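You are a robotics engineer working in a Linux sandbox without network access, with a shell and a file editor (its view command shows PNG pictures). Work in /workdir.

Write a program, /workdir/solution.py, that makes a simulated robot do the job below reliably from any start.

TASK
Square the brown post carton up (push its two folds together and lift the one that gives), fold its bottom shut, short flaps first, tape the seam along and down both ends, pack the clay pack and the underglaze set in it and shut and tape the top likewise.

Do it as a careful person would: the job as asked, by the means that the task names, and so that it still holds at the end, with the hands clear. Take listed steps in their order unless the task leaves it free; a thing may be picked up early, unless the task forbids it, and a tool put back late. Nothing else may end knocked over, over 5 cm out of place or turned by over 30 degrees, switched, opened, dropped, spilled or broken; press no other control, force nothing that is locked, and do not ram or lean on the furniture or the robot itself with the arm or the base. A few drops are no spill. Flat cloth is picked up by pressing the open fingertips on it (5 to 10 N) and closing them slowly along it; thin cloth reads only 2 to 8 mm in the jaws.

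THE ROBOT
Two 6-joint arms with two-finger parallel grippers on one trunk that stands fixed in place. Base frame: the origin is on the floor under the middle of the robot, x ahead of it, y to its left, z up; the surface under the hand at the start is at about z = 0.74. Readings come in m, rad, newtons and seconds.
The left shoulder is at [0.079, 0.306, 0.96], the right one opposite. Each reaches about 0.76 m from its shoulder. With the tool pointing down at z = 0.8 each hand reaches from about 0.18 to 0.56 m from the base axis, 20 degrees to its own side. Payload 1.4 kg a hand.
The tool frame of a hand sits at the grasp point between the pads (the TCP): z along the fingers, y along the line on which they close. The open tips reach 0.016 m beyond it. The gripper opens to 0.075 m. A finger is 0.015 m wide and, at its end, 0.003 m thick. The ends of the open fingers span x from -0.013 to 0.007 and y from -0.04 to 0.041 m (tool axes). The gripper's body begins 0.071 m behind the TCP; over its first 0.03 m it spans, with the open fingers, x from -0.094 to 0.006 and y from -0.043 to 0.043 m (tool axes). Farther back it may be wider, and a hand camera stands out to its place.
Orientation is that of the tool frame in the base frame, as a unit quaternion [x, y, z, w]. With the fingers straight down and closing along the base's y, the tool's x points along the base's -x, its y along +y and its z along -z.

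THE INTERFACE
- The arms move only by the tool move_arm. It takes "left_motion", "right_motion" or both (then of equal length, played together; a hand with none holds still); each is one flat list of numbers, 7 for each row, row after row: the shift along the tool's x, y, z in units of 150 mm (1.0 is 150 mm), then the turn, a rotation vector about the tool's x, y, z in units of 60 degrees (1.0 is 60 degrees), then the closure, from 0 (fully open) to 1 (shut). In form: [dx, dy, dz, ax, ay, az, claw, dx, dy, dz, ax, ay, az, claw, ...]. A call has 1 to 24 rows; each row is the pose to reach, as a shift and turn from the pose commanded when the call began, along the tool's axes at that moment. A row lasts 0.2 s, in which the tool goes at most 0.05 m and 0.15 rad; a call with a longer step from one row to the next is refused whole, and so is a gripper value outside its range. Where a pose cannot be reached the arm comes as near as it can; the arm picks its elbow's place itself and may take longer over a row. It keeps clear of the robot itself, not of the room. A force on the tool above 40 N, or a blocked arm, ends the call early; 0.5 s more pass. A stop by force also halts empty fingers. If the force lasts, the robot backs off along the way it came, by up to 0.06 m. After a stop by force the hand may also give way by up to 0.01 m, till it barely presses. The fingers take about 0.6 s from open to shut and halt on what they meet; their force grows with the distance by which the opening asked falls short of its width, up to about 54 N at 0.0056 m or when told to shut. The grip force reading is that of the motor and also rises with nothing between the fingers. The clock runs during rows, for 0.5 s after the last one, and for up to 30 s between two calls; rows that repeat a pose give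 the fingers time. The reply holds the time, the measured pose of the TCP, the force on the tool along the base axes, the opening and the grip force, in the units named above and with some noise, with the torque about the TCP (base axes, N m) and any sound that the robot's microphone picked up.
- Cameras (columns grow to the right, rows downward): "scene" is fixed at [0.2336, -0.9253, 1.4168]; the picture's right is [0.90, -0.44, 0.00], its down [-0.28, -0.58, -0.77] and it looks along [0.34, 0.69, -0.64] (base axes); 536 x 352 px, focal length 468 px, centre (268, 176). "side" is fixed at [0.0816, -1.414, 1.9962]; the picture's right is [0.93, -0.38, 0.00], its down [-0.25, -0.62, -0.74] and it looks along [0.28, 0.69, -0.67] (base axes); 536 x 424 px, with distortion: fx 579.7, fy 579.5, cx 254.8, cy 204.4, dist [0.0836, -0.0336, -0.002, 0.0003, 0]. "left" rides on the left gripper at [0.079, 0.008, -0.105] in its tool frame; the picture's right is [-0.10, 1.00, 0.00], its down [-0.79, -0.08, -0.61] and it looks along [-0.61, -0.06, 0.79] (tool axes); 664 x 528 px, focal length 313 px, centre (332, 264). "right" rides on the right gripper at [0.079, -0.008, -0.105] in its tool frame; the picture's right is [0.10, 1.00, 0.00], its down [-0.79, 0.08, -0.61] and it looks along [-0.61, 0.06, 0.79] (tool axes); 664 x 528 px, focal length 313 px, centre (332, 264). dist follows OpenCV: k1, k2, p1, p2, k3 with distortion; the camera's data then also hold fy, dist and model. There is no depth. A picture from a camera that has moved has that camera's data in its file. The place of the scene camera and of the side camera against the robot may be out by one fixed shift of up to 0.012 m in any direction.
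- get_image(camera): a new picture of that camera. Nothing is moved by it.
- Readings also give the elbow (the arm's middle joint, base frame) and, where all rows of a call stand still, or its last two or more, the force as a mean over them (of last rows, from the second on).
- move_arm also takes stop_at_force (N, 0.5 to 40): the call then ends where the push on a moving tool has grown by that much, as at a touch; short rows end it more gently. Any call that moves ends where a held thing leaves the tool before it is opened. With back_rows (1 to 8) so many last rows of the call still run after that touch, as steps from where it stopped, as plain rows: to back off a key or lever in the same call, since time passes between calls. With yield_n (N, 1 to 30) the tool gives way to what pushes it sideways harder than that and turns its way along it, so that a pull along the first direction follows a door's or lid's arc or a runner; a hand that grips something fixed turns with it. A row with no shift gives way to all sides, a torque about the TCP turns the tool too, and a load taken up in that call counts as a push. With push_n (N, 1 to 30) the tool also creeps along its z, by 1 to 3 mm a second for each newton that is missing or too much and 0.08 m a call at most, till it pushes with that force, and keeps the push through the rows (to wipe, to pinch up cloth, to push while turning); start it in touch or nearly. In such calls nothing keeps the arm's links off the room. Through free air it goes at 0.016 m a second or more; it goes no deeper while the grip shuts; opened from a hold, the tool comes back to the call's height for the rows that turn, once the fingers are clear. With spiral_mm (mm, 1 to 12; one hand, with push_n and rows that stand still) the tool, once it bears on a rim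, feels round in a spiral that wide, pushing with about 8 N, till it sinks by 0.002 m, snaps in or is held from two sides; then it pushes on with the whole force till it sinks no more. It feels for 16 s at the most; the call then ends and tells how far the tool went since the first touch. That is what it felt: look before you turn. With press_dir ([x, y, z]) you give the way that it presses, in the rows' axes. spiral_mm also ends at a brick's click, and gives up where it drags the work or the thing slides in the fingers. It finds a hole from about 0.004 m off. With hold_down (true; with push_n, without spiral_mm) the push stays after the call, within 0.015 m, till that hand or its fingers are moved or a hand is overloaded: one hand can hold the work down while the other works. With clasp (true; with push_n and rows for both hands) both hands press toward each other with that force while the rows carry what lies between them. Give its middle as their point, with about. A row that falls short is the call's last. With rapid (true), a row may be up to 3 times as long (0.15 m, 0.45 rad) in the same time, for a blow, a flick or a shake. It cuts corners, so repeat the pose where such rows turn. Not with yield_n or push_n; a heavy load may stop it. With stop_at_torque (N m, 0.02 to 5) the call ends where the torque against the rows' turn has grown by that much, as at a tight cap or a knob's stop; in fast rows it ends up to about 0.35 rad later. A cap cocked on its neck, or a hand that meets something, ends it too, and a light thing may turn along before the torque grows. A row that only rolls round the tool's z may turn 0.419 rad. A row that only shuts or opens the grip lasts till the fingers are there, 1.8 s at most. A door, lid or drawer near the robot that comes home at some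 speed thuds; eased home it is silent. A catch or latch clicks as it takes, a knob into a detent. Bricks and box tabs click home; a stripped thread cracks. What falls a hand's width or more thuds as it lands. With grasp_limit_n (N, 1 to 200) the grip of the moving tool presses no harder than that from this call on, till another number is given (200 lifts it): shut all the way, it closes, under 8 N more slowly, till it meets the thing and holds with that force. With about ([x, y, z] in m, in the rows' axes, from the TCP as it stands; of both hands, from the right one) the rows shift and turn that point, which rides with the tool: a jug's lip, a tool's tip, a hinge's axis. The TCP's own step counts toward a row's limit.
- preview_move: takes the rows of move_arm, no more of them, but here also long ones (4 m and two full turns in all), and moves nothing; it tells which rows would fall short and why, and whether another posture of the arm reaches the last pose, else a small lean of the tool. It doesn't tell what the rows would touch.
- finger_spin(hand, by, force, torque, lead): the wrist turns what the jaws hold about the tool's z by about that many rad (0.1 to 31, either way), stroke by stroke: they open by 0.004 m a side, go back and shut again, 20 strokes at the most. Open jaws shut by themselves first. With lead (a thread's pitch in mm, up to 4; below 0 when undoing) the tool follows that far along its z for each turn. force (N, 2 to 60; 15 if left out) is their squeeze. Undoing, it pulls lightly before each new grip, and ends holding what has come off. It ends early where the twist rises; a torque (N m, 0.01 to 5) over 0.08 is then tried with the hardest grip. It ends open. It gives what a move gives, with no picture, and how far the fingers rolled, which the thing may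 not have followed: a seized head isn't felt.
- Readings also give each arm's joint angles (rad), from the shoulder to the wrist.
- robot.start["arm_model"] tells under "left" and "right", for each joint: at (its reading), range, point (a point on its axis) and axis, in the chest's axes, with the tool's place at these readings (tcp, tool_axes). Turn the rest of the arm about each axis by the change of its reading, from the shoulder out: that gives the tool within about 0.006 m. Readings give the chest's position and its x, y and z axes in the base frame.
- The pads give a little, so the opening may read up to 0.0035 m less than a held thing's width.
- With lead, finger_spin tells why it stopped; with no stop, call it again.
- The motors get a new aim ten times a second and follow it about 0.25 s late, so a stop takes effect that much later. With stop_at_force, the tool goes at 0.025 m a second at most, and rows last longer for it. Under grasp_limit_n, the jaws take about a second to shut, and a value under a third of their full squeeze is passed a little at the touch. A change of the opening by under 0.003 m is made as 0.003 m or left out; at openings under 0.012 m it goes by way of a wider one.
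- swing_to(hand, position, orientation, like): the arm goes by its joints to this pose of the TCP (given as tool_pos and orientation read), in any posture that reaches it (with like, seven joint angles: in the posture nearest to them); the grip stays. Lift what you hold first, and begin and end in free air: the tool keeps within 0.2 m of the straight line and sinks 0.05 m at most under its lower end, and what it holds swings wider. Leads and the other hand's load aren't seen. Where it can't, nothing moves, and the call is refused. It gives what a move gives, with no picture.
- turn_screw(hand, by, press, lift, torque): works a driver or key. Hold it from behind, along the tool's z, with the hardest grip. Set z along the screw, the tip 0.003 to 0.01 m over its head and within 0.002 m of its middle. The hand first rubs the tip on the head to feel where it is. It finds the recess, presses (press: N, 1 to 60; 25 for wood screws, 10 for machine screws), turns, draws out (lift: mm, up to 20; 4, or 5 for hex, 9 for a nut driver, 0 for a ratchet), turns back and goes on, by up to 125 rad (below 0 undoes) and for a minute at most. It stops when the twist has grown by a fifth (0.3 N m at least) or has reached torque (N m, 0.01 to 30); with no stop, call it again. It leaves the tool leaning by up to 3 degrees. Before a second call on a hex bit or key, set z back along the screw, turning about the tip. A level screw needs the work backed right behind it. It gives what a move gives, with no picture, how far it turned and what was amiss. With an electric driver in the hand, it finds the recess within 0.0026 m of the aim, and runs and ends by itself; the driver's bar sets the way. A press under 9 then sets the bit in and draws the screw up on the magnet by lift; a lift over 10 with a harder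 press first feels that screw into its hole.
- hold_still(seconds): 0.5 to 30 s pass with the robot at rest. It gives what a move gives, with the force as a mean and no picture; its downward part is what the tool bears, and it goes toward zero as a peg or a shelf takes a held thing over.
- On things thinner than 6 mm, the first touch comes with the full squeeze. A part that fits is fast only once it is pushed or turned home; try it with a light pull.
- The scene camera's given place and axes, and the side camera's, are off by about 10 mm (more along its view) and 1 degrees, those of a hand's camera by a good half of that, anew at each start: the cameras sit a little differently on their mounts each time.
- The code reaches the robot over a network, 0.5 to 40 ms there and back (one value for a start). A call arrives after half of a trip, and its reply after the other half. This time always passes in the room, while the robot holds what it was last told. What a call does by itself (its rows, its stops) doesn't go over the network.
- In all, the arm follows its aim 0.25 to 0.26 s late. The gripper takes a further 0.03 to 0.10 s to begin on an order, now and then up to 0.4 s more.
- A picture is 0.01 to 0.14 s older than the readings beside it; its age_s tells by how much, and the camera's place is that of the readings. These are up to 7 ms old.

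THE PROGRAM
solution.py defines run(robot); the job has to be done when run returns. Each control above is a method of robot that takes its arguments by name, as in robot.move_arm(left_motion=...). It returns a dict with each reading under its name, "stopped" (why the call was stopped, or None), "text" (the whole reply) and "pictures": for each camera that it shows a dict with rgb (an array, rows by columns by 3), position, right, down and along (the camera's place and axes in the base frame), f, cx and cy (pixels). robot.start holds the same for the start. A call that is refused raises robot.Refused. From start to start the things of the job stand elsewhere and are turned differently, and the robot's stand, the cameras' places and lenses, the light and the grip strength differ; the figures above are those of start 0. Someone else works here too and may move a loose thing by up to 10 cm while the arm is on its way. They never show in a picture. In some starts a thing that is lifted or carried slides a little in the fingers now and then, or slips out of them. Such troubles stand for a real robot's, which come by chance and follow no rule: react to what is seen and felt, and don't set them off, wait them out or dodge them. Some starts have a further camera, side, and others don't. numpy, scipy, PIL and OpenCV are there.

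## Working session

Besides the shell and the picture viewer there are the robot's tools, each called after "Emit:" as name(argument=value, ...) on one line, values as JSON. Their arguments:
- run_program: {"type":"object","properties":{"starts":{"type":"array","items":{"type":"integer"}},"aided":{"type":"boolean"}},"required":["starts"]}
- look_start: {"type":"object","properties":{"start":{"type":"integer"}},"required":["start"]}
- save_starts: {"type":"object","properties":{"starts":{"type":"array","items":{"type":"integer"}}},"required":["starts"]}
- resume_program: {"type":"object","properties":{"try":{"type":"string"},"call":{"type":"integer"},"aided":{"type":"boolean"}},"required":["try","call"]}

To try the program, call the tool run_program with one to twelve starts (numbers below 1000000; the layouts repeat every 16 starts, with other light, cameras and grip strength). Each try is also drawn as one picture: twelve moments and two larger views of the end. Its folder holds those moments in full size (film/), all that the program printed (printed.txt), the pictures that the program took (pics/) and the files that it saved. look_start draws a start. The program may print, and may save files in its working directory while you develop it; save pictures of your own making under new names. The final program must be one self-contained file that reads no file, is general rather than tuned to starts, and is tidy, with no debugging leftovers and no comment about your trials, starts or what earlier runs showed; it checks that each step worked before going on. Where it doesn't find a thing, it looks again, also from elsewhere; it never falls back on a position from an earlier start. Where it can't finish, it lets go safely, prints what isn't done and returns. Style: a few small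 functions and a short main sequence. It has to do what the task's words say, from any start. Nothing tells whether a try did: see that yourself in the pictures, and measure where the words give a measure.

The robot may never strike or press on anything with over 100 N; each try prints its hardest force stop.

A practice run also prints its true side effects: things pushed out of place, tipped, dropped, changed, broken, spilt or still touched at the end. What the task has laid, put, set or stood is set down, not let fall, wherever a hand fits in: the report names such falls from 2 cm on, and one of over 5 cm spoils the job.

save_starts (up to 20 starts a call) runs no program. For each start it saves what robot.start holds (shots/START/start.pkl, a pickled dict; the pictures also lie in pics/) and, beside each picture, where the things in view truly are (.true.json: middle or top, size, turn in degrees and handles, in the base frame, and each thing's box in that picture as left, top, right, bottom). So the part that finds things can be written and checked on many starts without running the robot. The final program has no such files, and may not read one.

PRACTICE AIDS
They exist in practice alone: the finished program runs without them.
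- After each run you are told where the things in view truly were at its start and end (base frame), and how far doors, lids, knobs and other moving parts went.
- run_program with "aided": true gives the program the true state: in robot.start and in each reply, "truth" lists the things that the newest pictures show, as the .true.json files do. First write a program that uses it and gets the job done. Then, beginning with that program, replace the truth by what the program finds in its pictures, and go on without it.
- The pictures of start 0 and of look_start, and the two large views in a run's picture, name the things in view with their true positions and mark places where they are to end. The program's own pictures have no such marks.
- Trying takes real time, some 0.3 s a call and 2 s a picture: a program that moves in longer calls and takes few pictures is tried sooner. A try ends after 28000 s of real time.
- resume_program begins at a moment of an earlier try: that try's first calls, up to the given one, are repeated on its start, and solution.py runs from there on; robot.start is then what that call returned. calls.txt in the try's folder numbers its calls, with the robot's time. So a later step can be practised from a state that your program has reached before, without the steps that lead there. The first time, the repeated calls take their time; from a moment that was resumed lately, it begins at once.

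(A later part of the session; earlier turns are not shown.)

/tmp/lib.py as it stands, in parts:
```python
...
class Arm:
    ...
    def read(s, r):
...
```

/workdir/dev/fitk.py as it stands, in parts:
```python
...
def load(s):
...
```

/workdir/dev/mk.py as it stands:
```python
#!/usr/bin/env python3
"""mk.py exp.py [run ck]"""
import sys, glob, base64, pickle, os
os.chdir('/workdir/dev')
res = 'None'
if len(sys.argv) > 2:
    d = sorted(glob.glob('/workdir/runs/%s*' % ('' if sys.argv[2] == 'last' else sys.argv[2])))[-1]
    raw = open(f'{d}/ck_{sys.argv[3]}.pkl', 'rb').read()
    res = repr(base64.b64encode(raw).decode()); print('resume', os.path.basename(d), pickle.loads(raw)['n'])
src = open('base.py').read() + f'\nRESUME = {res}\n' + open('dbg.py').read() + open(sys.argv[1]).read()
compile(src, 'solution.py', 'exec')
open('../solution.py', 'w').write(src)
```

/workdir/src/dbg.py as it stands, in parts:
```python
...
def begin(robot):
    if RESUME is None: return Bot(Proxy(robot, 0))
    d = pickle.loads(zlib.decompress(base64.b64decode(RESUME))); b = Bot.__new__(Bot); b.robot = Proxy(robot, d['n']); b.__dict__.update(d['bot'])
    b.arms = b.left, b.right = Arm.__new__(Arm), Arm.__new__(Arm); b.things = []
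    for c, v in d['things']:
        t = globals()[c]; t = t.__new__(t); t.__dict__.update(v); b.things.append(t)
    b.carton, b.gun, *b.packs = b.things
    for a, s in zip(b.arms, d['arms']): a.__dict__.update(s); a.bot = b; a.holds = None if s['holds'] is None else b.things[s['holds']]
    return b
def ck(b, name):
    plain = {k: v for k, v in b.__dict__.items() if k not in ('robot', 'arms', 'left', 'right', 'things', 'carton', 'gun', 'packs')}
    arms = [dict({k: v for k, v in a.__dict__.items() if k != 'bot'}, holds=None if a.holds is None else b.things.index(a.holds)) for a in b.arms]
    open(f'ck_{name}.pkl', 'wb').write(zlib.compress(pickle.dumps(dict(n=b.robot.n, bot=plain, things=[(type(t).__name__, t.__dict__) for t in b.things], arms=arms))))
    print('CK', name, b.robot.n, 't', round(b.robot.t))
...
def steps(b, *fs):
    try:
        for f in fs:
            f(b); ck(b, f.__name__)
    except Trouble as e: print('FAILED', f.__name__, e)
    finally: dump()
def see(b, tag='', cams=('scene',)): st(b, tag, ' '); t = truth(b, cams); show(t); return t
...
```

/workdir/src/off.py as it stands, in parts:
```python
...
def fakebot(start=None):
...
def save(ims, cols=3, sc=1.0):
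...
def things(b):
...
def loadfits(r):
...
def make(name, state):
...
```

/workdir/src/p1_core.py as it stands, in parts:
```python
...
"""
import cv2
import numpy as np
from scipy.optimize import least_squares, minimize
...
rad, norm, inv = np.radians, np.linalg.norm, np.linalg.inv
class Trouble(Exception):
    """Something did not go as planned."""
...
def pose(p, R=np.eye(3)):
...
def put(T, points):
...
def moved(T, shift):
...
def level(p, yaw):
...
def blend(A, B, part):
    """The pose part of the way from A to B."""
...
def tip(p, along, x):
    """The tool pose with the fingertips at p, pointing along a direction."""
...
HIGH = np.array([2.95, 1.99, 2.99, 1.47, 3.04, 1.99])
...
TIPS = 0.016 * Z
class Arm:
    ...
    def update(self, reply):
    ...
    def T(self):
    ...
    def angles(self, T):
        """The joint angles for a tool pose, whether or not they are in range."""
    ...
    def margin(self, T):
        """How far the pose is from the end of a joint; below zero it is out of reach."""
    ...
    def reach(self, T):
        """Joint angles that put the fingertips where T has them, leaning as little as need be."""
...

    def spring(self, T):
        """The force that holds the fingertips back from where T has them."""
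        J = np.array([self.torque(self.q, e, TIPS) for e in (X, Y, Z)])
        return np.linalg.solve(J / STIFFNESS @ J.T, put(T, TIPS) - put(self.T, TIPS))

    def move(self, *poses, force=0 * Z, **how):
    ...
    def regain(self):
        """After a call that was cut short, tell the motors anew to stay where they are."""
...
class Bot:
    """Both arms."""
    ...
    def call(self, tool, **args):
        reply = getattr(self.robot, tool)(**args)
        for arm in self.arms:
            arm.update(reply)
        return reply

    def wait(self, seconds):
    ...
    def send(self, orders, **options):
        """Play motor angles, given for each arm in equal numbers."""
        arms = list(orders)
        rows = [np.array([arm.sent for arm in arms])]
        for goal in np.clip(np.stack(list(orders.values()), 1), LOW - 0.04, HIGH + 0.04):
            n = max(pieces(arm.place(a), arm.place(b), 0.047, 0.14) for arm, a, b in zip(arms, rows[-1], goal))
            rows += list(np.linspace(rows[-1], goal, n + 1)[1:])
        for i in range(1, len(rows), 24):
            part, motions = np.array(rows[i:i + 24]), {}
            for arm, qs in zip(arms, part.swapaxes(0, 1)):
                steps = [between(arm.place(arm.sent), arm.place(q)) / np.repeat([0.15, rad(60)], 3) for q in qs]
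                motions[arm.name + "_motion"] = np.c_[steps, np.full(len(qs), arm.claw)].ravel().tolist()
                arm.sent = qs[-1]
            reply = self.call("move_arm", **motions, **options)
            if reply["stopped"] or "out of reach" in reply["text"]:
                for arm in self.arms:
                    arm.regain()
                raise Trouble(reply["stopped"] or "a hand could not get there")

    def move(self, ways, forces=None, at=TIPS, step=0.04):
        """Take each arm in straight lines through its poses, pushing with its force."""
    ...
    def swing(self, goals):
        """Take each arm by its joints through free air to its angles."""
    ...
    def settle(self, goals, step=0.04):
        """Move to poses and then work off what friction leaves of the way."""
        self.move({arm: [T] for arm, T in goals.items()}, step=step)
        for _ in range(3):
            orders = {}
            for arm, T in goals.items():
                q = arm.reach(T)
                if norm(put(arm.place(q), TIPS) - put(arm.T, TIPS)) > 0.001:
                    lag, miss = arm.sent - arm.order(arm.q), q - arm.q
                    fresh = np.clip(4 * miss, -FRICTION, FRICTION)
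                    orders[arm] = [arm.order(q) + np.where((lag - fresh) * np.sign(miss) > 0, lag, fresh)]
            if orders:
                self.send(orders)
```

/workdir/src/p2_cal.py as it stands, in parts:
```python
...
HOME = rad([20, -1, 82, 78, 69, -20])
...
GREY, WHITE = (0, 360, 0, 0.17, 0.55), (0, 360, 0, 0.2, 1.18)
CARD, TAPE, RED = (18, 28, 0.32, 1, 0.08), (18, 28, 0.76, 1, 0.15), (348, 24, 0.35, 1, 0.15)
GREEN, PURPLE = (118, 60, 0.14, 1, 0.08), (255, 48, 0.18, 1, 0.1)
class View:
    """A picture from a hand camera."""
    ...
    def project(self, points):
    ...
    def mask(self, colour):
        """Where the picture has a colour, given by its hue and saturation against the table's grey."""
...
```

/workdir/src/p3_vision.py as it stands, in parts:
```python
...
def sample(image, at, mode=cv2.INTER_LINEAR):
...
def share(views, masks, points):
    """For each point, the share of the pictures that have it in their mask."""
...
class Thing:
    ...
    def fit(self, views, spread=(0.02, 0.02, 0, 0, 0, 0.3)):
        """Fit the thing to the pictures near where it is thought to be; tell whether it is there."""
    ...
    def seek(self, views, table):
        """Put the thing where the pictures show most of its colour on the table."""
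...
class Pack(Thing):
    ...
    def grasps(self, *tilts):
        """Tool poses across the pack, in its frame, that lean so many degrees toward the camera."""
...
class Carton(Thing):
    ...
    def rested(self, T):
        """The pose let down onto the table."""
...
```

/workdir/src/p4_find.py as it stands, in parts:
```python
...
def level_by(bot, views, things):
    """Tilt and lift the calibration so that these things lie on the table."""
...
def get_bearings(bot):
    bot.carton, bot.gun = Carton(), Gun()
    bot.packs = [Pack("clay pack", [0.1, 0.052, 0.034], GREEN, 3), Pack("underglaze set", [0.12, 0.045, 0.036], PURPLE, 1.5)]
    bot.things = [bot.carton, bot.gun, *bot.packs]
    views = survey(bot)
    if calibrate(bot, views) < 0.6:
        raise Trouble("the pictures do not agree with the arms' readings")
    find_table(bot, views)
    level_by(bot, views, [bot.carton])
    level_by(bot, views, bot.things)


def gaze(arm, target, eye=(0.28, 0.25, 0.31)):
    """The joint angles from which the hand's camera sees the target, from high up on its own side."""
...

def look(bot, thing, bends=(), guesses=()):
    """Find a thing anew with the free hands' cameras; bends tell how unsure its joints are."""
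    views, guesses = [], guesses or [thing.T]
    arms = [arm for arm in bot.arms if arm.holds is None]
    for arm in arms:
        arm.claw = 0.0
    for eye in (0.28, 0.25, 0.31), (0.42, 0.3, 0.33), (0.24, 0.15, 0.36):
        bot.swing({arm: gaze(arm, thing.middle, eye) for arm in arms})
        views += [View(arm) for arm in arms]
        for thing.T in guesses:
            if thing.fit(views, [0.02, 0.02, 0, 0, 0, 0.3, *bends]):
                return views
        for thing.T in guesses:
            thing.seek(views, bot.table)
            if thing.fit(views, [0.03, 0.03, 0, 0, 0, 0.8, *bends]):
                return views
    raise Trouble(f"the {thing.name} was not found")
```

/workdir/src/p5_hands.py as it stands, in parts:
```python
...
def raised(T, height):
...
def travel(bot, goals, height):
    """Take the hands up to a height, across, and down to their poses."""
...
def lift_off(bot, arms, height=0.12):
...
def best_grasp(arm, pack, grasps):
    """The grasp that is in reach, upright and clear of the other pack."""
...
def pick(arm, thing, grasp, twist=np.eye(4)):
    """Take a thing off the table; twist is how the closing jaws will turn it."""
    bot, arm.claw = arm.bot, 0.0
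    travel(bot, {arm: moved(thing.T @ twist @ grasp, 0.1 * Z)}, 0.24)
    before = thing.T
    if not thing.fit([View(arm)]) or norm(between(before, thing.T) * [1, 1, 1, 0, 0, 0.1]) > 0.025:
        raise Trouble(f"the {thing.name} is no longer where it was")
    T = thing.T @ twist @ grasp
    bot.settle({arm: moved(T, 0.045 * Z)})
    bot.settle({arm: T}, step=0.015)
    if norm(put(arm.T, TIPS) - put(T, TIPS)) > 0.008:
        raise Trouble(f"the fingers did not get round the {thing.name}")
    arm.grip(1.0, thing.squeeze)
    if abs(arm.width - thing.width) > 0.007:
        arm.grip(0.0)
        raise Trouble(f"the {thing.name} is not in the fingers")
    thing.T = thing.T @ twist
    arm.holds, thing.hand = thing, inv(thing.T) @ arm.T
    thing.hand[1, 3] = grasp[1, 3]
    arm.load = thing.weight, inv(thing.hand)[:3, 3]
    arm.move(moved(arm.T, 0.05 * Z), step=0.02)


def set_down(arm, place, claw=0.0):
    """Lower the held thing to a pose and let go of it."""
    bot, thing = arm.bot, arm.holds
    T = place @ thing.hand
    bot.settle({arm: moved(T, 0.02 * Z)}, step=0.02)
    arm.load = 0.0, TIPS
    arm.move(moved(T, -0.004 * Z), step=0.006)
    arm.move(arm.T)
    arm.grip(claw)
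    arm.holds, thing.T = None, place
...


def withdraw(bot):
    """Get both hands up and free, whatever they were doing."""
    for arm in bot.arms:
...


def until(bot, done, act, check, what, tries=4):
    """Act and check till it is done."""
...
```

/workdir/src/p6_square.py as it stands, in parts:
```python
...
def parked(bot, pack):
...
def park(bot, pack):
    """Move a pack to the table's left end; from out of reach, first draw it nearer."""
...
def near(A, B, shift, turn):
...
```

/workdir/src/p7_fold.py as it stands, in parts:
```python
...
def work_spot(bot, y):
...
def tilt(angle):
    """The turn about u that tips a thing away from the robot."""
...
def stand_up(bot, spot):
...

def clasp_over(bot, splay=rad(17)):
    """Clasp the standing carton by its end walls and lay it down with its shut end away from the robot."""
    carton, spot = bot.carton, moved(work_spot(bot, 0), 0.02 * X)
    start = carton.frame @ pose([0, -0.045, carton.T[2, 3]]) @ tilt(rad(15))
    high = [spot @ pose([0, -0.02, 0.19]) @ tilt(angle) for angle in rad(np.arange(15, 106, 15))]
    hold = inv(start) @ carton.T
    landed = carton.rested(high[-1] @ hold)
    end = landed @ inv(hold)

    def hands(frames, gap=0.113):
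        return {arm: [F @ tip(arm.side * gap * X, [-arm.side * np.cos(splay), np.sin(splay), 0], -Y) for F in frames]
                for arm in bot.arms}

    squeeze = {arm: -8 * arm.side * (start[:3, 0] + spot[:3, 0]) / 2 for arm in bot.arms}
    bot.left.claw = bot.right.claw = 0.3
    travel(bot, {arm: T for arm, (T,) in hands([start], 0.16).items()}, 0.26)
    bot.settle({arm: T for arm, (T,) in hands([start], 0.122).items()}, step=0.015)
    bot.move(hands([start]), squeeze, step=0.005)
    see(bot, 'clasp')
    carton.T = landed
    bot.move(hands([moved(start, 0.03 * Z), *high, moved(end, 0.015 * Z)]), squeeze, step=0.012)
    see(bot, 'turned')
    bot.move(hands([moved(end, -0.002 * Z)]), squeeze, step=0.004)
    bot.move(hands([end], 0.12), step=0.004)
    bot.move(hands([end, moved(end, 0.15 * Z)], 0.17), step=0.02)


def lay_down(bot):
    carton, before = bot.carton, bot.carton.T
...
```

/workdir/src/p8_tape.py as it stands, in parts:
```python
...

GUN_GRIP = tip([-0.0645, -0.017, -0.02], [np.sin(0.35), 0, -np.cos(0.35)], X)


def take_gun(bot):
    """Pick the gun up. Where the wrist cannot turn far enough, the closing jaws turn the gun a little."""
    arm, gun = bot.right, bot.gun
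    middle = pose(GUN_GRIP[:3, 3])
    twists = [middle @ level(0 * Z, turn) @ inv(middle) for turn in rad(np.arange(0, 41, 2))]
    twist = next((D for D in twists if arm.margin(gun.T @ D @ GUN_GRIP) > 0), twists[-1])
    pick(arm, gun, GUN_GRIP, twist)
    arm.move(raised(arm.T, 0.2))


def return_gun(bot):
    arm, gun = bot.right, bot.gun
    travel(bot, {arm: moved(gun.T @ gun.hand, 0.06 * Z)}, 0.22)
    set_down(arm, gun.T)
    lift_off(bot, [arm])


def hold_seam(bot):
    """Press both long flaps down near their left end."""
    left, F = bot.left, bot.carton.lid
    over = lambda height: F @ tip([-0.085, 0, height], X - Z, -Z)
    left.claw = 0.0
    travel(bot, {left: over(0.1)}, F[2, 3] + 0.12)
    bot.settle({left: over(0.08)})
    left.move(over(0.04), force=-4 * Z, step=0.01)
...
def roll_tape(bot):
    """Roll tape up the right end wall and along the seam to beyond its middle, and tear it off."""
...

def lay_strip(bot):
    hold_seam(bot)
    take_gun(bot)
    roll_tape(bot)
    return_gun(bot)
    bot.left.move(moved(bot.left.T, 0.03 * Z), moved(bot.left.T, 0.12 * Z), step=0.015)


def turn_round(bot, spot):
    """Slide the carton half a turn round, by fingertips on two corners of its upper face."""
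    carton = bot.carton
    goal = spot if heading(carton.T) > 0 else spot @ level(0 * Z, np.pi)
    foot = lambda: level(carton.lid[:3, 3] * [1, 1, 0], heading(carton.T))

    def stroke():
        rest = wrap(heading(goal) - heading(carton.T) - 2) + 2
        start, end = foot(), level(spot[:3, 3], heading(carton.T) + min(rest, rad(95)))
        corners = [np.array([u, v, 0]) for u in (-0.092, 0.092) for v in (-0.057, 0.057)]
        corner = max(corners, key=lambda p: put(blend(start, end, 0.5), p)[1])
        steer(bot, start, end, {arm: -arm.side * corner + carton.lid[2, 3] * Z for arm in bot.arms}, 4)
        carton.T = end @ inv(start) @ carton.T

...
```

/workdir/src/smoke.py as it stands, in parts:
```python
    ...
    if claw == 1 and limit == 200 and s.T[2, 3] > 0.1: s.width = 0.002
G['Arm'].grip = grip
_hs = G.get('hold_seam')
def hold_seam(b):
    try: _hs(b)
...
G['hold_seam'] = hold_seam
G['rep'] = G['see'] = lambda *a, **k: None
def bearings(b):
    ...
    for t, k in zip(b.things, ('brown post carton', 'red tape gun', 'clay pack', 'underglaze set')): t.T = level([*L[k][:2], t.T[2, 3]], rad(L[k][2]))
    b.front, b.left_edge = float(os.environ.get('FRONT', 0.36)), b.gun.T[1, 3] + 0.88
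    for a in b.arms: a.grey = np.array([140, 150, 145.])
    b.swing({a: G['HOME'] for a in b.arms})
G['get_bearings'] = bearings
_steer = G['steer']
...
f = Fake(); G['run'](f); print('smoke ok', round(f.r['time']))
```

View /workdir/v/a.png

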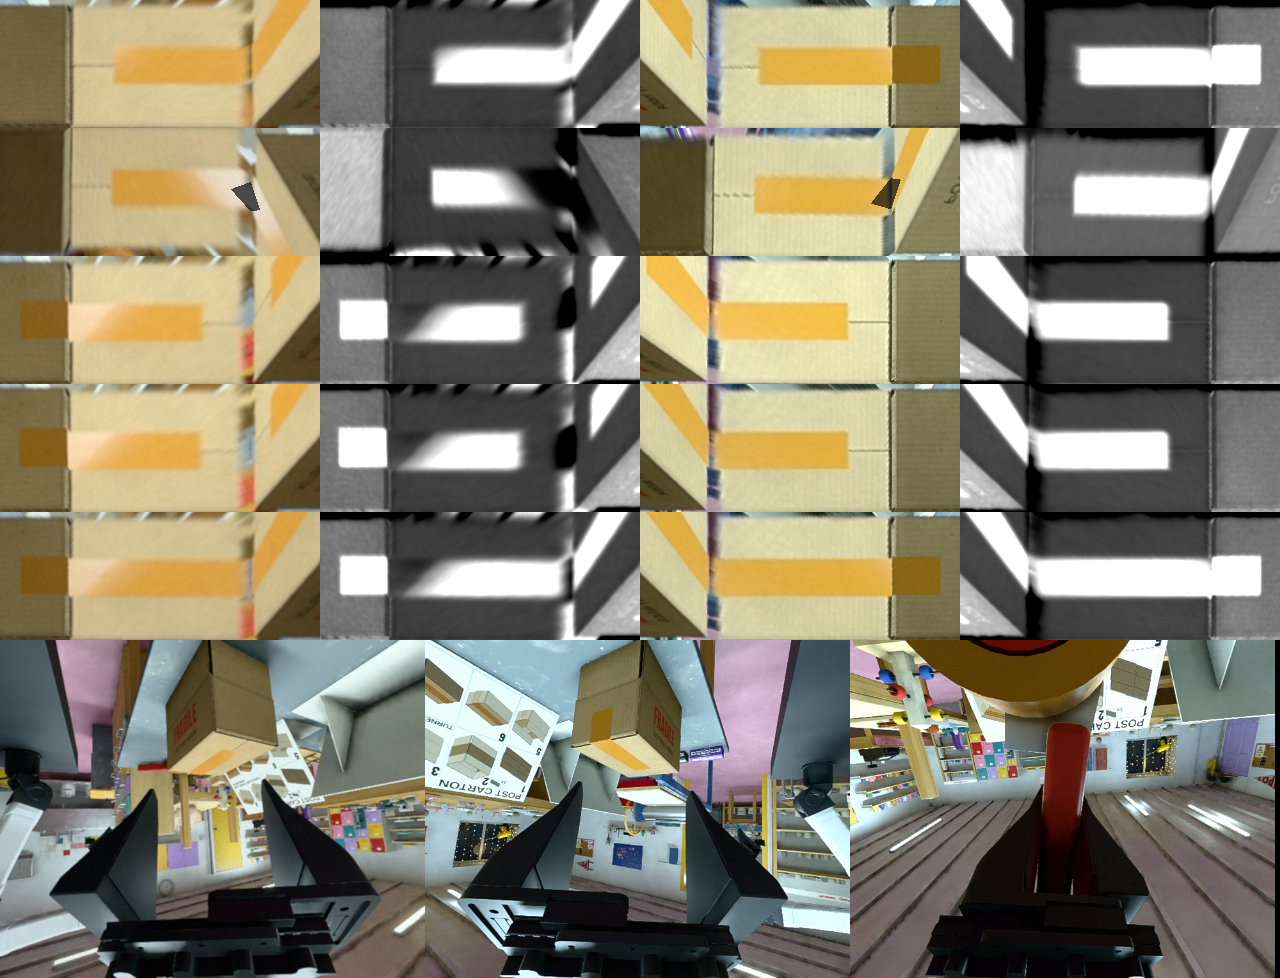

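```bash
cd /workdir/src; cat > o_t.py <<'E'
exec(open('off.py').read())
b=fakebot(); a=b.right; L=pickle.load(open('lay.pk','rb'))
for i in range(16):
    g=L[i]['red tape gun']; T=level([*g[:2],0.029],rad(g[2]))
    row=[]
    for tl in (0.35,0.2,0.0,-0.2):
        G=tip([-0.0645, -0.017, -0.02], [np.sin(tl), 0, -np.cos(tl)], X); m=pose(G[:3,3])
        row.append(next((t for t in range(0,60,2) if a.margin(T@m@level(0*Z,rad(t))@inv(m)@G)>0),99))
    print(i,np.round(g,3),row,np.degrees(a.angles(T@GUN_GRIP)).round())
E
python3 o_t.py
```

```text
0 [ 0.53  -0.615  9.   ] [10, 10, 14, 99] [-49.  56.  78.  35.  73. 123.]
1 [ 0.557 -0.564 15.   ] [8, 10, 14, 99] [-44.  56.  79.  35.  73. 123.]
2 [ 0.461 -0.655 31.   ] [0, 0, 0, 99] [-60.  78.  34.  69.  70.  89.]
3 [ 0.554 -0.581 10.   ] [12, 14, 18, 99] [-45.  55.  81.  32.  74. 127.]
4 [ 0.511 -0.511 27.   ] [0, 0, 2, 8] [-44.  50.  91.  33.  71. 110.]Traceback (most recent call last):
  File "/workdir/src/o_t.py", line 4, in <module>
    g=L[i]['red tape gun']; T=level([*g[:2],0.029],rad(g[2]))
                                      ~^^^^
TypeError: 'NoneType' object is not subscriptable
```

```bash
cd /workdir/src; sed -i "s/    g=L\[i\]\['red tape gun'\];/    g=L[i]['red tape gun']\n    if g is None: continue\n    pass;/" o_t.py; python3 o_t.py
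```

```text
0 [ 0.53  -0.615  9.   ] [10, 10, 14, 99] [-49.  56.  78.  35.  73. 123.]
1 [ 0.557 -0.564 15.   ] [8, 10, 14, 99] [-44.  56.  79.  35.  73. 123.]
2 [ 0.461 -0.655 31.   ] [0, 0, 0, 99] [-60.  78.  34.  69.  70.  89.]
3 [ 0.554 -0.581 10.   ] [12, 14, 18, 99] [-45.  55.  81.  32.  74. 127.]
4 [ 0.511 -0.511 27.   ] [0, 0, 2, 8] [-44.  50.  91.  33.  71. 110.]
6 [ 0.508 -0.452 18.   ] [12, 14, 18, 22] [-37.  38. 114.  16.  74. 127.]
7 [ 0.508 -0.523 10.   ] [14, 16, 20, 24] [-43.  42. 106.  19.  74. 128.]
10 [ 0.498 -0.466 10.   ] [18, 20, 24, 30] [-38.  35. 120.  11.  75. 134.]
11 [ 0.511 -0.646 28.   ] [99, 99, 99, 99] [-55.  85.  20.  72.  70.  98.]
12 [ 0.496 -0.396  7.   ] [30, 32, 36, 42] [-26.  29. 133.   1.  79. 148.]
15 [ 0.553 -0.535  3.   ] [24, 26, 28, 32] [-39.  46. 100.  19.  77. 140.]
```

```bash
cd /workdir/src; python3 - <<'E'
def sub(f, a, b, n=1):
    s=open(f).read(); assert s.count(a)>=1, (f,a); open(f,'w').write(s.replace(a,b) if n==0 else s.replace(a,b,n))
def cut(f, a, b, new):
    s=open(f).read(); i=s.index(a); j=s.index(b,i) if b else len(s); open(f,'w').write(s[:i]+new+s[j:])
sub('p1_core.py','''        reply = getattr(self.robot, tool)(**args)
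''','''        try:
            reply = getattr(self.robot, tool)(**args)
        except self.robot.Refused as refusal:
            raise Trouble(str(refusal)) from refusal
''')
sub('p1_core.py','''                arm.sent = qs[-1]
            reply = self.call("move_arm", **motions, **options)
''','''            reply = self.call("move_arm", **motions, **options)
            for arm, q in zip(arms, part[-1]):
                arm.sent = q
''')
sub('p2_cal.py','CARD, TAPE, RED = (18, 28, 0.32, 1, 0.08), (18, 28, 0.76, 1, 0.15), (348','CARD, RED = (18, 28, 0.32, 1, 0.08), (348')
sub('p4_find.py','''    level_by(bot, views, bot.things)
''','''    level_by(bot, views, bot.things)
    bot.gun.home = bot.gun.T
''')
cut('p4_find.py','def look(',None,'''def look(bot, thing, bends=(), guesses=()):
    """Find a thing anew with the cameras of the hands near it; bends tell how unsure its joints are."""
    thing.views, guesses = [], guesses or [thing.T]
    arms = [arm for arm in bot.arms if -arm.side * thing.middle[1] > -0.1 - 2 * thing.radius]
    for arm in arms:
        arm.claw = 0.0
    for eye in (0.28, 0.25, 0.31), (0.42, 0.3, 0.33), (0.24, 0.15, 0.36):
        bot.swing({arm: gaze(arm, thing.middle, eye) for arm in arms})
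        thing.views += [View(arm) for arm in arms]
        for thing.T in guesses:
            if thing.fit(thing.views, [0.02, 0.02, 0, 0, 0, 0.3, *bends]):
                return
        for thing.T in guesses:
            thing.seek(thing.views, bot.table)
            if thing.fit(thing.views, [0.03, 0.03, 0, 0, 0, 0.8, *bends]):
                return
    raise Trouble(f"the {thing.name} was not found")
''')
cut('p5_hands.py','def withdraw(','def until(','''def put_back(arm):
    thing = arm.holds
    travel(arm.bot, {arm: moved(thing.T @ thing.hand, 0.06 * Z)}, 0.24)
    set_down(arm, thing.T)
    lift_off(arm.bot, [arm])


def withdraw(bot):
    """Get both hands up and free, whatever they were doing; what they hold goes back to its place."""
    for arm in bot.arms[::-1]:
        with suppress(Trouble):
            if arm.holds:
                arm.grip(1.0, arm.holds.squeeze)
            if arm.holds and arm.width > arm.holds.width - 0.008:
                arm.move(raised(moved(arm.T, 0.15 * Z), 0.27), step=0.025)
                put_back(arm)
        arm.holds, arm.load = None, (0.0, TIPS)
        with suppress(Trouble):
            arm.grip(min(arm.claw, 0.7))
            back = arm.T @ pose(-0.04 * Z)
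            arm.move(raised(back, 0.1), raised(back, 0.29), step=0.025)


''')
sub('p1_core.py','import cv2\n','from contextlib import suppress\n\nimport cv2\n')
cut('p7_fold.py','def clasp_over(','def lay_down(','''def clasp_over(bot, splay=rad(17)):
    """Clasp the standing carton by its end walls and lay it down with its shut end away from the robot."""
    carton, spot = bot.carton, work_spot(bot, 0)
    upright = pose(0 * Z, (inv(carton.frame) @ carton.T)[:3, :3])
    grip = inv(upright) @ pose(-0.028 * Y) @ tilt(rad(15))
    way = [carton.rested(blend(carton.frame, spot, min(1, 2 * part)) @ tilt(part * np.pi / 2) @ upright)
           for part in np.linspace(0, 1, 10)]

    def hand(arm, T, gap=0.113):
        return T @ grip @ tip(arm.side * gap * X, [-arm.side * np.cos(splay), np.sin(splay), 0], -Y)

    squeeze = {arm: -8 * arm.side * spot[:3, 0] for arm in bot.arms}
    bot.left.claw = bot.right.claw = 0.3
    travel(bot, {arm: hand(arm, way[0], 0.16) for arm in bot.arms}, 0.26)
    bot.settle({arm: hand(arm, way[0], 0.122) for arm in bot.arms}, step=0.015)
    bot.move({arm: [hand(arm, way[0])] for arm in bot.arms}, squeeze, step=0.005)
    see(bot, 'clasp')
    carton.T = way[-1]
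    bot.move({arm: [hand(arm, moved(T, 0.012 * Z)) for T in way] for arm in bot.arms}, squeeze, step=0.012)
    see(bot, 'turned')
    bot.move({arm: [hand(arm, carton.T)] for arm in bot.arms}, squeeze, step=0.004)
    bot.move({arm: [hand(arm, carton.T, 0.12)] for arm in bot.arms}, step=0.004)
    bot.move({arm: [hand(arm, moved(carton.T, up * Z), 0.17) for up in (0, 0.15)] for arm in bot.arms}, step=0.02)


''')
cut('p8_tape.py','GUN_GRIP =','def hold_seam','''GUN_GRIP = tip([-0.0645, -0.017, -0.02], [np.sin(0.35), 0, -np.cos(0.35)], X)
BACKHAND = tip([-0.08, -0.017, -0.02], [np.sin(0.35), 0, -np.cos(0.35)], -X)


def take_gun(bot):
    """Pick the gun up. Where the wrist cannot roll far enough, the closing jaws turn the gun a little."""
    arm, gun = bot.right, bot.gun
    middle = pose(GUN_GRIP[:3, 3])
    twists = [middle @ level(0 * Z, turn) @ inv(middle) for turn in rad(np.arange(0, 41, 2))]
    twist = next((D for D in twists if (arm.angles(gun.T @ D @ GUN_GRIP) - arm.zero)[5] < HIGH[5]), twists[-1])
    pick(arm, gun, GUN_GRIP, twist)
    arm.move(raised(arm.T, 0.2))


def tidy_gun(bot):
    """See that the gun lies as it lay."""
    arm, gun = bot.right, bot.gun

    def shift():
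        pick(arm, gun, BACKHAND)
        gun.T = gun.home
        put_back(arm)

    until(bot, lambda: near(gun.T, gun.home, 0.03, rad(16)), shift, lambda: look(bot, gun), "putting the tape gun back")


''')
cut('p8_tape.py','def lay_strip','def turn_round','''def lay_strip(bot):
    hold_seam(bot)
    take_gun(bot)
    roll_tape(bot)
    put_back(bot.right)
    bot.left.move(moved(bot.left.T, 0.03 * Z), moved(bot.left.T, 0.12 * Z), step=0.015)


def taped(carton, end):
    """Whether the last pictures show tape on the seam from past its middle to an end, and down that end."""
    def strip(points, facing):
        across = put(carton.lid, np.array([[[u, v, up] for v in (-0.05, -0.008, 0.008, 0.05)] for u, up in points]))
        yellows = [sample(view.tone[..., 0], view.project(across)) for view in carton.views
                   if put(inv(carton.lid), view.C[:3, 3]) @ facing > points[0] @ facing[::2] + 0.02]
        return np.any([y[:, 1:3].min(1) - y[:, ::3].mean(1) > 0.12 for y in yellows], 0).mean() > 0.8

    return (strip([[end * u, 0] for u in np.arange(-0.01, 0.1, 0.01)], Z)
            and strip([[end * 0.113, -down] for down in np.arange(0.01, 0.041, 0.005)], end * X))


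''')
open('p8_tape.py','a').write('''

def tape_seam(bot):
    """Tape from the right end to past the middle, turn the carton round, and do the same again."""
    carton = bot.carton

    def check():
        look(bot, bot.gun)
        look(bot, carton)

    for _ in range(4):
        until(bot, lambda: taped(carton, 1), lambda: lay_strip(bot), check, "taping")
        ck(bot, f'strip{int(carton.T[2, 1] > 0)}{_}')
        if taped(carton, -1):
            return
        turn_round(bot, work_spot(bot, -0.02))
    raise Trouble("the tape does not reach both ends")
''')
open('p9_pack.py','w').write('''

# ---------------------------------------------------------------- packing

def stow(bot, pack, v):
    """Lower a pack into the carton along a long wall. The hand only fits in with its camera to the left."""
    arm, F = bot.left, bot.carton.frame
    if not parked(bot, pack):
        return park(bot, pack)
    pick(arm, pack, best_grasp(arm, pack, [G for G in pack.grasps(8) if abs(put(G, TIPS)[0]) < 0.001]))
    hand = level(0 * Z, np.pi * (pack.hand[0, 0] > 0))
    place = F @ pose([0.014, v, 0.007 + pack.size[2] / 2]) @ tilt(-2.5 * v) @ hand
    travel(bot, {arm: moved(place @ pack.hand, 0.2 * Z)}, 0.22)
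    bot.settle({arm: moved(place @ pack.hand, 0.18 * Z)})
    see(bot, 'above')
    set_down(arm, place, 1 - (pack.width + 0.012) / 0.075)
    see(bot, 'in')
    arm.move(moved(arm.T, 0.17 * Z), step=0.02)


def inside(bot, pack):
    """Look down into the carton and tell whether the pack is there."""
    arm, F = bot.left, bot.carton.frame
    arm.claw = 0.0
    bot.swing({arm: arm.reach(F @ tip([0.08, 0, 0.25], -Z, -X))})
    view = View(arm)
    view.keep = 1
    floor = put(F, np.stack(np.meshgrid(np.arange(-0.1, 0.1, 0.005), np.arange(-0.065, 0.065, 0.005), [0.04]), -1)[:, :, 0])
    print('inside', share([view], [pack.mask(view)], floor).mean())
    return share([view], [pack.mask(view)], floor).mean() > 0.06


def pack_in(bot, pack, v):
    def check():
        look(bot, bot.carton)
        pack.packed = inside(bot, pack)
        if not pack.packed:
            look(bot, pack)

    pack.packed = False
    look(bot, pack)
    until(bot, lambda: pack.packed, lambda: stow(bot, pack, v), check, f"packing the {pack.name}", 5)


def fill(bot):
    for pack, v in zip(bot.packs, (-0.032, 0.032)):
        pack_in(bot, pack, v)


def bottom_up(bot):
    stand_up(bot, work_spot(bot, -0.03))


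def turn_over(bot):
    lay_down(bot)
    stand_up(bot, work_spot(bot, 0.02))


STEPS = [("finding the things", get_bearings), ("making room", make_room), ("squaring the carton up", square_up),
         ("standing it bottom up", bottom_up), ("folding its bottom shut", shut_flaps), ("taping its bottom", tape_seam),
         ("turning it over", turn_over), ("packing it", fill), ("folding its top shut", shut_flaps),
         ("taping its top", tape_seam), ("putting the tape gun back", tidy_gun)]


def run(robot):
    bot = Bot(robot)
    for k, (_, step) in enumerate(STEPS):
        try:
            step(bot)
        except Trouble as trouble:
            print(f"Stopped: {trouble}. Not done: {', '.join(what for what, _ in STEPS[k:])}.")
            withdraw(bot)
            return
    with suppress(Trouble):
        bot.swing({arm: HOME for arm in bot.arms})
    print("The carton is packed, shut and taped.")
''')
sub('dbg.py',"things=[(type(t).__name__, t.__dict__) for t in b.things]","things=[(type(t).__name__, {k: v for k, v in t.__dict__.items() if k != 'views'}) for t in b.things]")
sub('dbg.py',"t.__dict__.update(v); b.things.append(t)","t.__dict__.update(v); t.views = []; t.__dict__.setdefault('home', t.T); b.things.append(t)")
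sub('dbg.py',"            f(b); ck(b, f.__name__)","            f(b); ck(b, f.__name__ + '2' * (f in (shut_flaps, tape_seam) and b.carton.T[2, 1] > 0))")
sub('smoke.py',"G['rep'] = G['see']","""_ls = G['lay_strip']; DONE = set()
def key(c, end): return (c.T[2, 1] > 0, end * G['heading'](c.T) > 0)
def lay_strip(b): _ls(b); DONE.add(key(b.carton, 1))
_tp = G['taped']; _in = G['inside']
G['lay_strip'] = lay_strip; G['taped'] = lambda c, end: (_tp(c, end), key(c, end) in DONE)[1]
G['inside'] = lambda b, p: (_in(b, p), np.linalg.norm(p.T[:2, 3] - b.carton.T[:2, 3]) < 0.1)[1]
G['rep'] = G['see']""")
sub('smoke.py',"    b.front, b.left_edge =","    b.gun.home = b.gun.T\n    b.front, b.left_edge =")
sub('smoke.py',"G['get_bearings'] = bearings","G['get_bearings'] = bearings; G['STEPS'][0] = ('x', bearings)")
E
cat > x3.py <<'E'
def run(robot):
    b = begin(robot)
    steps(b, fill, shut_flaps, tape_seam, tidy_gun)
E
python3 mk.py x3.py 051 stand2 && python3 smoke.py 2>&1 | tail -30
```

```text
resume 051_start4 433
inside 0.0
inside 0.0
CK fill 488 t 80
CK short 498 t 116
Traceback (most recent call last):
  File "/workdir/src/smoke.py", line 59, in <module>
    f = Fake(); G['run'](f); print('smoke ok', round(f.r['time']))
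                ~~~~~~~~^^^
  File "<string>", line 1395, in run
  File "<string>", line 1385, in steps
TypeError: can't multiply sequence by non-int of type 'numpy.bool'
```

```bash
cd /workdir/src; sed -i "s/'2' \* (f in (shut_flaps, tape_seam) and b.carton.T\[2, 1\] > 0)/'2' * int(f in (shut_flaps, tape_seam) and b.carton.T[2, 1] > 0)/" dbg.py; python3 mk.py x3.py 051 stand2 && python3 smoke.py 2>&1 | tail -30
```

```text
resume 051_start4 433
inside 0.0
inside 0.0
CK fill 488 t 80
CK short 498 t 116
CK shut_flaps2 520 t 154
CK strip10 571 t 241
CK strip11 650 t 366
CK tape_seam2 650 t 366
CK tidy_gun 650 t 366
smoke ok 366
```

Emit:
resume_program(try="051_start4", call=433, aided=true)

```text
start 4: the program ran to its end; ended at 858 s after 146 calls; force stops 0; side effects: none; picture: runs/055_start4/film.png
truly, at the start (base frame, m): brown post carton middle [0.503, -0.067, 0.742], turned -91.0 degrees; clay pack middle [0.441, 0.291, 0.757], turned -136.0 degrees; brown post carton inside top [0.459, -0.066, 0.818], turned -91.0 degrees; underglaze set middle [0.432, 0.163, 0.758], turned 16.0 degrees; red tape gun middle [0.511, -0.511, 0.769], turned 27.0 degrees; brown post carton left bottom flap middle [0.419, -0.03, 0.748], turned to 0.0 degrees (shut 90.0, open 0.0); brown post carton front bottom flap middle [0.415, -0.065, 0.742], turned to 0.0 degrees (shut 90.0, open 0.0); brown post carton left wall middle [0.504, -0.032, 0.748], turned to 2.0 degrees (shut 90.0, open 0.0); brown post carton right bottom flap middle [0.414, -0.25, 0.744], turned to -0.0 degrees (shut 90.0, open 0.0); brown post carton back bottom flap middle [0.411, -0.215, 0.751], turned to 0.0 degrees (shut 90.0, open 0.0); brown post carton right wall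 middle [0.499, -0.252, 0.744], turned to 2.0 degrees (shut 90.0, open 0.0); brown post carton left top flap middle [0.589, -0.034, 0.748], turned to 0.0 degrees (shut 90.0, open 0.0); brown post carton back wall middle [0.5, -0.217, 0.751], turned to 178.0 degrees (shut 90.0, open 0.0); brown post carton front top flap middle [0.592, -0.069, 0.742], turned to 0.0 degrees (shut 90.0, open 0.0); cloths class drawer middle [0.434, -0.892, 1.005], slid to 0.0 (shut 0.0, open 0.176); kidneys class drawer middle [0.434, -0.892, 0.897], slid to 0.0 (shut 0.0, open 0.176)
truly, at the end (base frame, m): brown post carton middle [0.366, 0.015, 0.792], turned 91.0 degrees; clay pack middle [0.407, 0.006, 0.764], turned 90.0 degrees; underglaze set middle [0.474, 0.006, 0.765], turned -89.0 degrees; brown post carton front top flap middle [0.365, 0.015, 0.881], turned to -1.4 degrees (shut 90.0, open 0.0); brown post carton right top flap middle [0.441, 0.129, 0.877], turned to -1.0 degrees (shut 90.0, open 0.0); brown post carton left top flap middle [0.445, -0.095, 0.877], turned to -0.0 degrees (shut 90.0, open 0.0); brown post carton right wall middle [0.442, 0.128, 0.792], turned to 90.0 degrees (shut 90.0, open 0.0); brown post carton back top flap middle [0.52, 0.017, 0.881], turned to 0.4 degrees (shut 90.0, open 0.0); brown post carton left wall middle [0.445, -0.095, 0.792], turned to 90.0 degrees (shut 90.0, open 0.0); brown post carton right bottom flap middle [0.442, 0.09, 0.746], turned to 89.9 degrees (shut 90.0, open 0.0); brown post carton front bottom flap middle [0.404, 0.016, 0.742], turned to 90.2 degrees (shut 90.0, open 0.0)
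truly, parts that move: brown post carton left bottom flap turns from 90 (shut) to 0 (open) degrees: 0 at the start, 0 to 90 on the way, 89.9 at the end; brown post carton front bottom flap turns from 90 (shut) to 0 (open) degrees: 0 at the start, 0 to 90.3 on the way, 90.2 at the end; brown post carton left wall turns from 90 (shut) to 0 (open) degrees: 2 at the start, 2 to 90 on the way, 90 at the end; brown post carton right bottom flap turns from 90 (shut) to 0 (open) degrees: -0 at the start, -0 to 90 on the way, 89.9 at the end; brown post carton back bottom flap turns from 90 (shut) to 0 (open) degrees: 0 at the start, 0 to 90.3 on the way, 90.1 at the end; brown post carton right wall turns from 90 (shut) to 0 (open) degrees: 2 at the start, 2 to 90 on the way, 90 at the end; brown post carton left top flap turns from 90 (shut) to 0 (open) degrees: 0 at the start, 0 to 0 on the way, -0 at the end; brown post carton back wall turns from 90 (shut) to 0 (open) degrees: 178 at the start, 90 to 178 on the way, 90 at the end
fit 435 clay p 1 f0.88 s0.54 [493 365  17] y-2 err [-9  6  0] y 180.0 
fit 439 clay p 1 f0.96 s0.47 [499 363  17] y2 err [-3  4  0] y 180.0 
above L [415   4 197] F[ 1 -1 -2] R [ 278 -230  311] F[0 0 0]  bb=90 fb=90 lb=90 rb=90 lw=90 | [0.375, 0.016, 0.792] y90 t90 
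in L [415   5  80] F[ 1  1 -2] R [ 278 -230  311] F[0 0 1]  bb=90 fb=90 lb=90 rb=90 lw=90 | [0.363, 0.016, 0.792] y90 t90 
fit 470 carton 1 f0.96 s0.65 [439  20  54] y91 err [0 3 1] y 90.0 [90 90 90 90 90  0  0  0  0]
    true fb=90 lb=90 rb=90 lw=90 | [0.363, 0.016, 0.792] y90 t90 
inside 0.0625
fit 474 underg 1 f0.90 s0.78 [369 364  18] y1 err [-5  4  0] y 0.0 
fit 478 underg 1 f0.98 s0.62 [373 361  18] y-0 err [-1  1  0] y 0.0 
packing the underglaze set: the underglaze set is not in the fingers
fit 495 carton 1 f0.96 s0.62 [438  20  54] y91 err [-2  3  1] y 90.0 [90 90 90 90 90  0  0  0  0]
    true fb=90 lb=90 rb=90 lw=90 | [0.363, 0.016, 0.792] y90 t90 
inside 0.0
fit 499 underg 0 f0.98 s0.31 [373 361  18] y-0 err [-18  82   0] y 2.0 
fit 499 underg 0 f0.98 s0.35 [422 296  18] y-0 err [31 17  0] y 2.0 
fit 501 underg 1 f0.81 s0.41 [390 296  18] y-5 err [-1 17  0] y 2.0 
fit 505 underg 1 f0.94 s0.73 [390 281  18] y3 err [-1  2  0] y 2.0 
fit 529 carton 1 f0.96 s0.66 [439  19  54] y91 err [-1  2  1] y 90.0 [90 90 90 90 90  0  0  0  0]
    true fb=90 lb=90 rb=90 lw=90 | [0.363, 0.016, 0.792] y90 t90 
inside 0.0
fit 533 underg 1 f0.87 s0.65 [504 365  18] y1 err [-1  6  0] y 0.0 
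fit 537 underg 1 f0.97 s0.68 [503 363  18] y0 err [-2  4  0] y 0.0 
above L [470   5 196] F[ 0  0 -2] R [ 280 -229  310] F[-1  1 -1]  bb=90 fb=90 lb=90 rb=90 lw=90 | [0.363, 0.016, 0.792] y90 t90 
in L [467   4  83] F[ 4 -1 -1] R [ 280 -229  310] F[-1  0  0]  bb=90 fb=90 lb=90 rb=90 lw=90 | [0.366, 0.015, 0.792] y91 t90 
fit 568 carton 1 f0.96 s0.65 [442  19  54] y91 err [0 3 1] y 91.0 [90 90 90 90 90  0  0  0  0]
    true fb=90 lb=90 rb=90 lw=90 | [0.366, 0.015, 0.792] y91 t90 
inside 0.04423076923076923
fit 573 underg 0 f0.05 s0.20 [471   5  25] y-89 err [-3 -1  0] y -89.0 
fit 573 underg 0 f0.04 s0.18 [486 -52  25] y-89 err [ 12 -58   0] y -89.0 
fit 576 underg 0 f0.06 s0.15 [471   5  25] y-89 err [-3 -1  0] y -89.0 
fit 576 underg 0 f0.05 s0.18 [482 -56  25] y-89 err [  8 -62   0] y -89.0 
fit 579 underg 0 f0.08 s0.18 [471   5  25] y-89 err [-3 -1  0] y -89.0 
fit 579 underg 0 f0.08 s0.18 [490 -56  25] y-89 err [ 16 -62   0] y -89.0 
FAILED fill the underglaze set was not found
```

```bash
cd /workdir/src; cat > o_t.py <<'E'
exec(open('off.py').read())
V,F=loadfits('055'); ims=[]
used={n for f in F for n in f[1]}
for n,v in V.items():
    if n in used: continue
    im=v.rgb.copy()
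    for t,c in ((make('clay',F[0][2]),(255,255,0)),(make('glaze',F[0][2]),(0,255,255))):
        m=t.mask(v); im[(m>0)&(cv2.erode(m,np.ones((3,3)))==0)]=c
    im[v.free==0]//=2; ims.append(im)
    print(n,[ (v.rgb[y,x], cv2.cvtColor((v.rgb[y:y+1,x:x+1]/v.arm.grey).astype(np.float32),cv2.COLOR_RGB2HSV)[0,0]) for x,y in ((300,180),(370,180))])
save([ims[0],ims[-1]],2,0.95)
E
python3 o_t.py
```

```text
472 [(array([110,  96,  61], dtype=uint8), array([32.3097,  0.5491,  0.7432], dtype=float32)), (array([158, 185, 191], dtype=uint8), array([65.4135,  0.0186,  1.0694], dtype=float32))]
497 [(array([110,  94,  61], dtype=uint8), array([30.61  ,  0.5491,  0.7432], dtype=float32)), (array([151, 177, 185], dtype=uint8), array([85.7723,  0.0065,  1.0231], dtype=float32))]
531 [(array([116, 100,  65], dtype=uint8), array([31.0648,  0.5443,  0.7838], dtype=float32)), (array([167, 194, 200], dtype=uint8), array([45.7696,  0.0261,  1.1284], dtype=float32))]
570 [(array([113,  99,  65], dtype=uint8), array([31.7609,  0.5322,  0.7635], dtype=float32)), (array([162, 188, 195], dtype=uint8), array([39.5663,  0.0212,  1.0946], dtype=float32))]
(502, 1262, 3)
```

View /workdir/v/a.png

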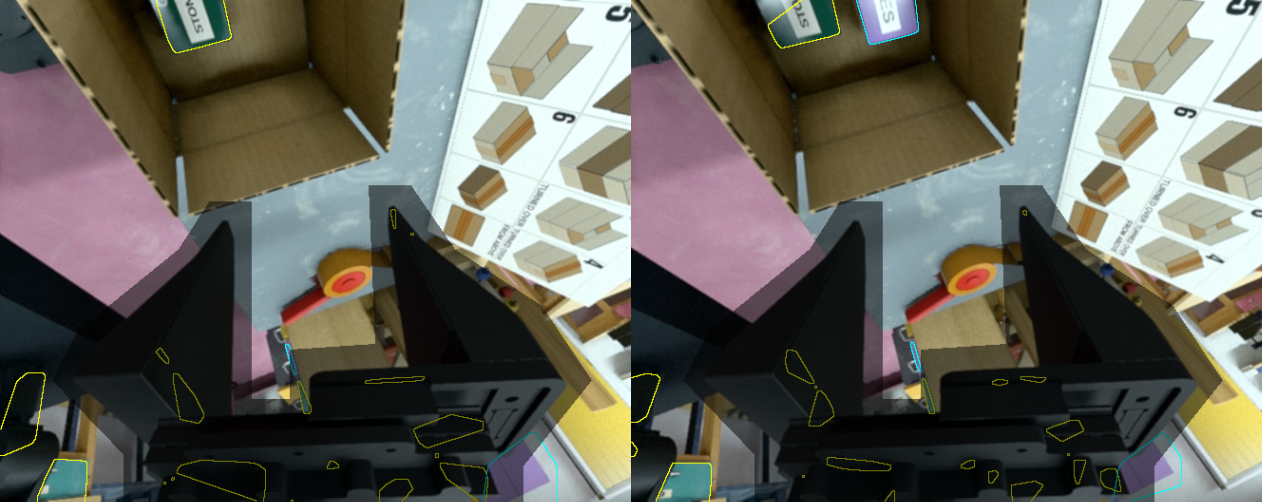

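```bash
cd /workdir/src; cat > ed.py <<'E'
def sub(f, a, b, n=1):
    s=open(f).read(); assert s.count(a)>=1, (f,a); open(f,'w').write(s.replace(a,b) if n==0 else s.replace(a,b,n))
def cut(f, a, b, new):
    s=open(f).read(); i=s.index(a); j=s.index(b,i) if b else len(s); open(f,'w').write(s[:i]+new+s[j:])
E
python3 - <<'E'
from ed import *
sub('p9_pack.py','tip([0.08, 0, 0.25], -Z, -X)','tip([0, 0, 0.23], -Z, -X)')
sub('p9_pack.py','(-0.032, 0.032)','(-0.03, 0.032)')
sub('p5_hands.py','''    bot.settle({arm: moved(T, 0.02 * Z)}, step=0.02)
    arm.load = 0.0, TIPS
''','''    bot.settle({arm: moved(T, 0.02 * Z)}, step=0.02)
    if arm.short_of(moved(T, 0.02 * Z)) > 0.012:
        raise Trouble(f"something is in the way of the {thing.name}")
    arm.load = 0.0, TIPS
''')
sub('p5_hands.py','if norm(put(arm.T, TIPS) - put(T, TIPS)) > 0.008:','if arm.short_of(T) > 0.008:')
sub('p1_core.py','''    def spring(self, T):''','''    def short_of(self, T):
        return norm(put(T, TIPS) - put(self.T, TIPS))

    def spring(self, T):''')
sub('p1_core.py','if norm(put(arm.place(q), TIPS) - put(arm.T, TIPS)) > 0.001:','if arm.short_of(arm.place(q)) > 0.001:')
E
cat > x3.py <<'E'
def fix(b):
    b.packs[0].T = level([0.407, 0.006, 0.024], 1.57); b.packs[1].T = level([0.474, 0.006, 0.025], 1.57)
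    for a in b.arms: a.regain()
    look(b, b.carton); print([inside(b, p) for p in b.packs])
def run(robot):
    b = begin(robot); b.robot.n = 579
    steps(b, fix, shut_flaps, tape_seam, tidy_gun)
E
python3 mk.py x3.py 051 stand2 && python3 smoke.py 2>&1 | tail -3; tail -2 ../runs/055_start4/calls.txt
```

```text
resume 051_start4 433
taping: something is in the way of the tape gun
FAILED tape_seam taping did not work
smoke ok 481
578 857.8 s get_image
579 857.8 s get_image
```

```bash
cd /workdir/src; sed -i "s/^G\['Arm'\].grip = grip/G['Arm'].grip = grip; G['Arm'].short_of = lambda s, T: 0/" smoke.py; python3 smoke.py 2>&1 | tail -3
```

```text
CK tape_seam2 738 t 284
CK tidy_gun 738 t 284
smoke ok 284
```

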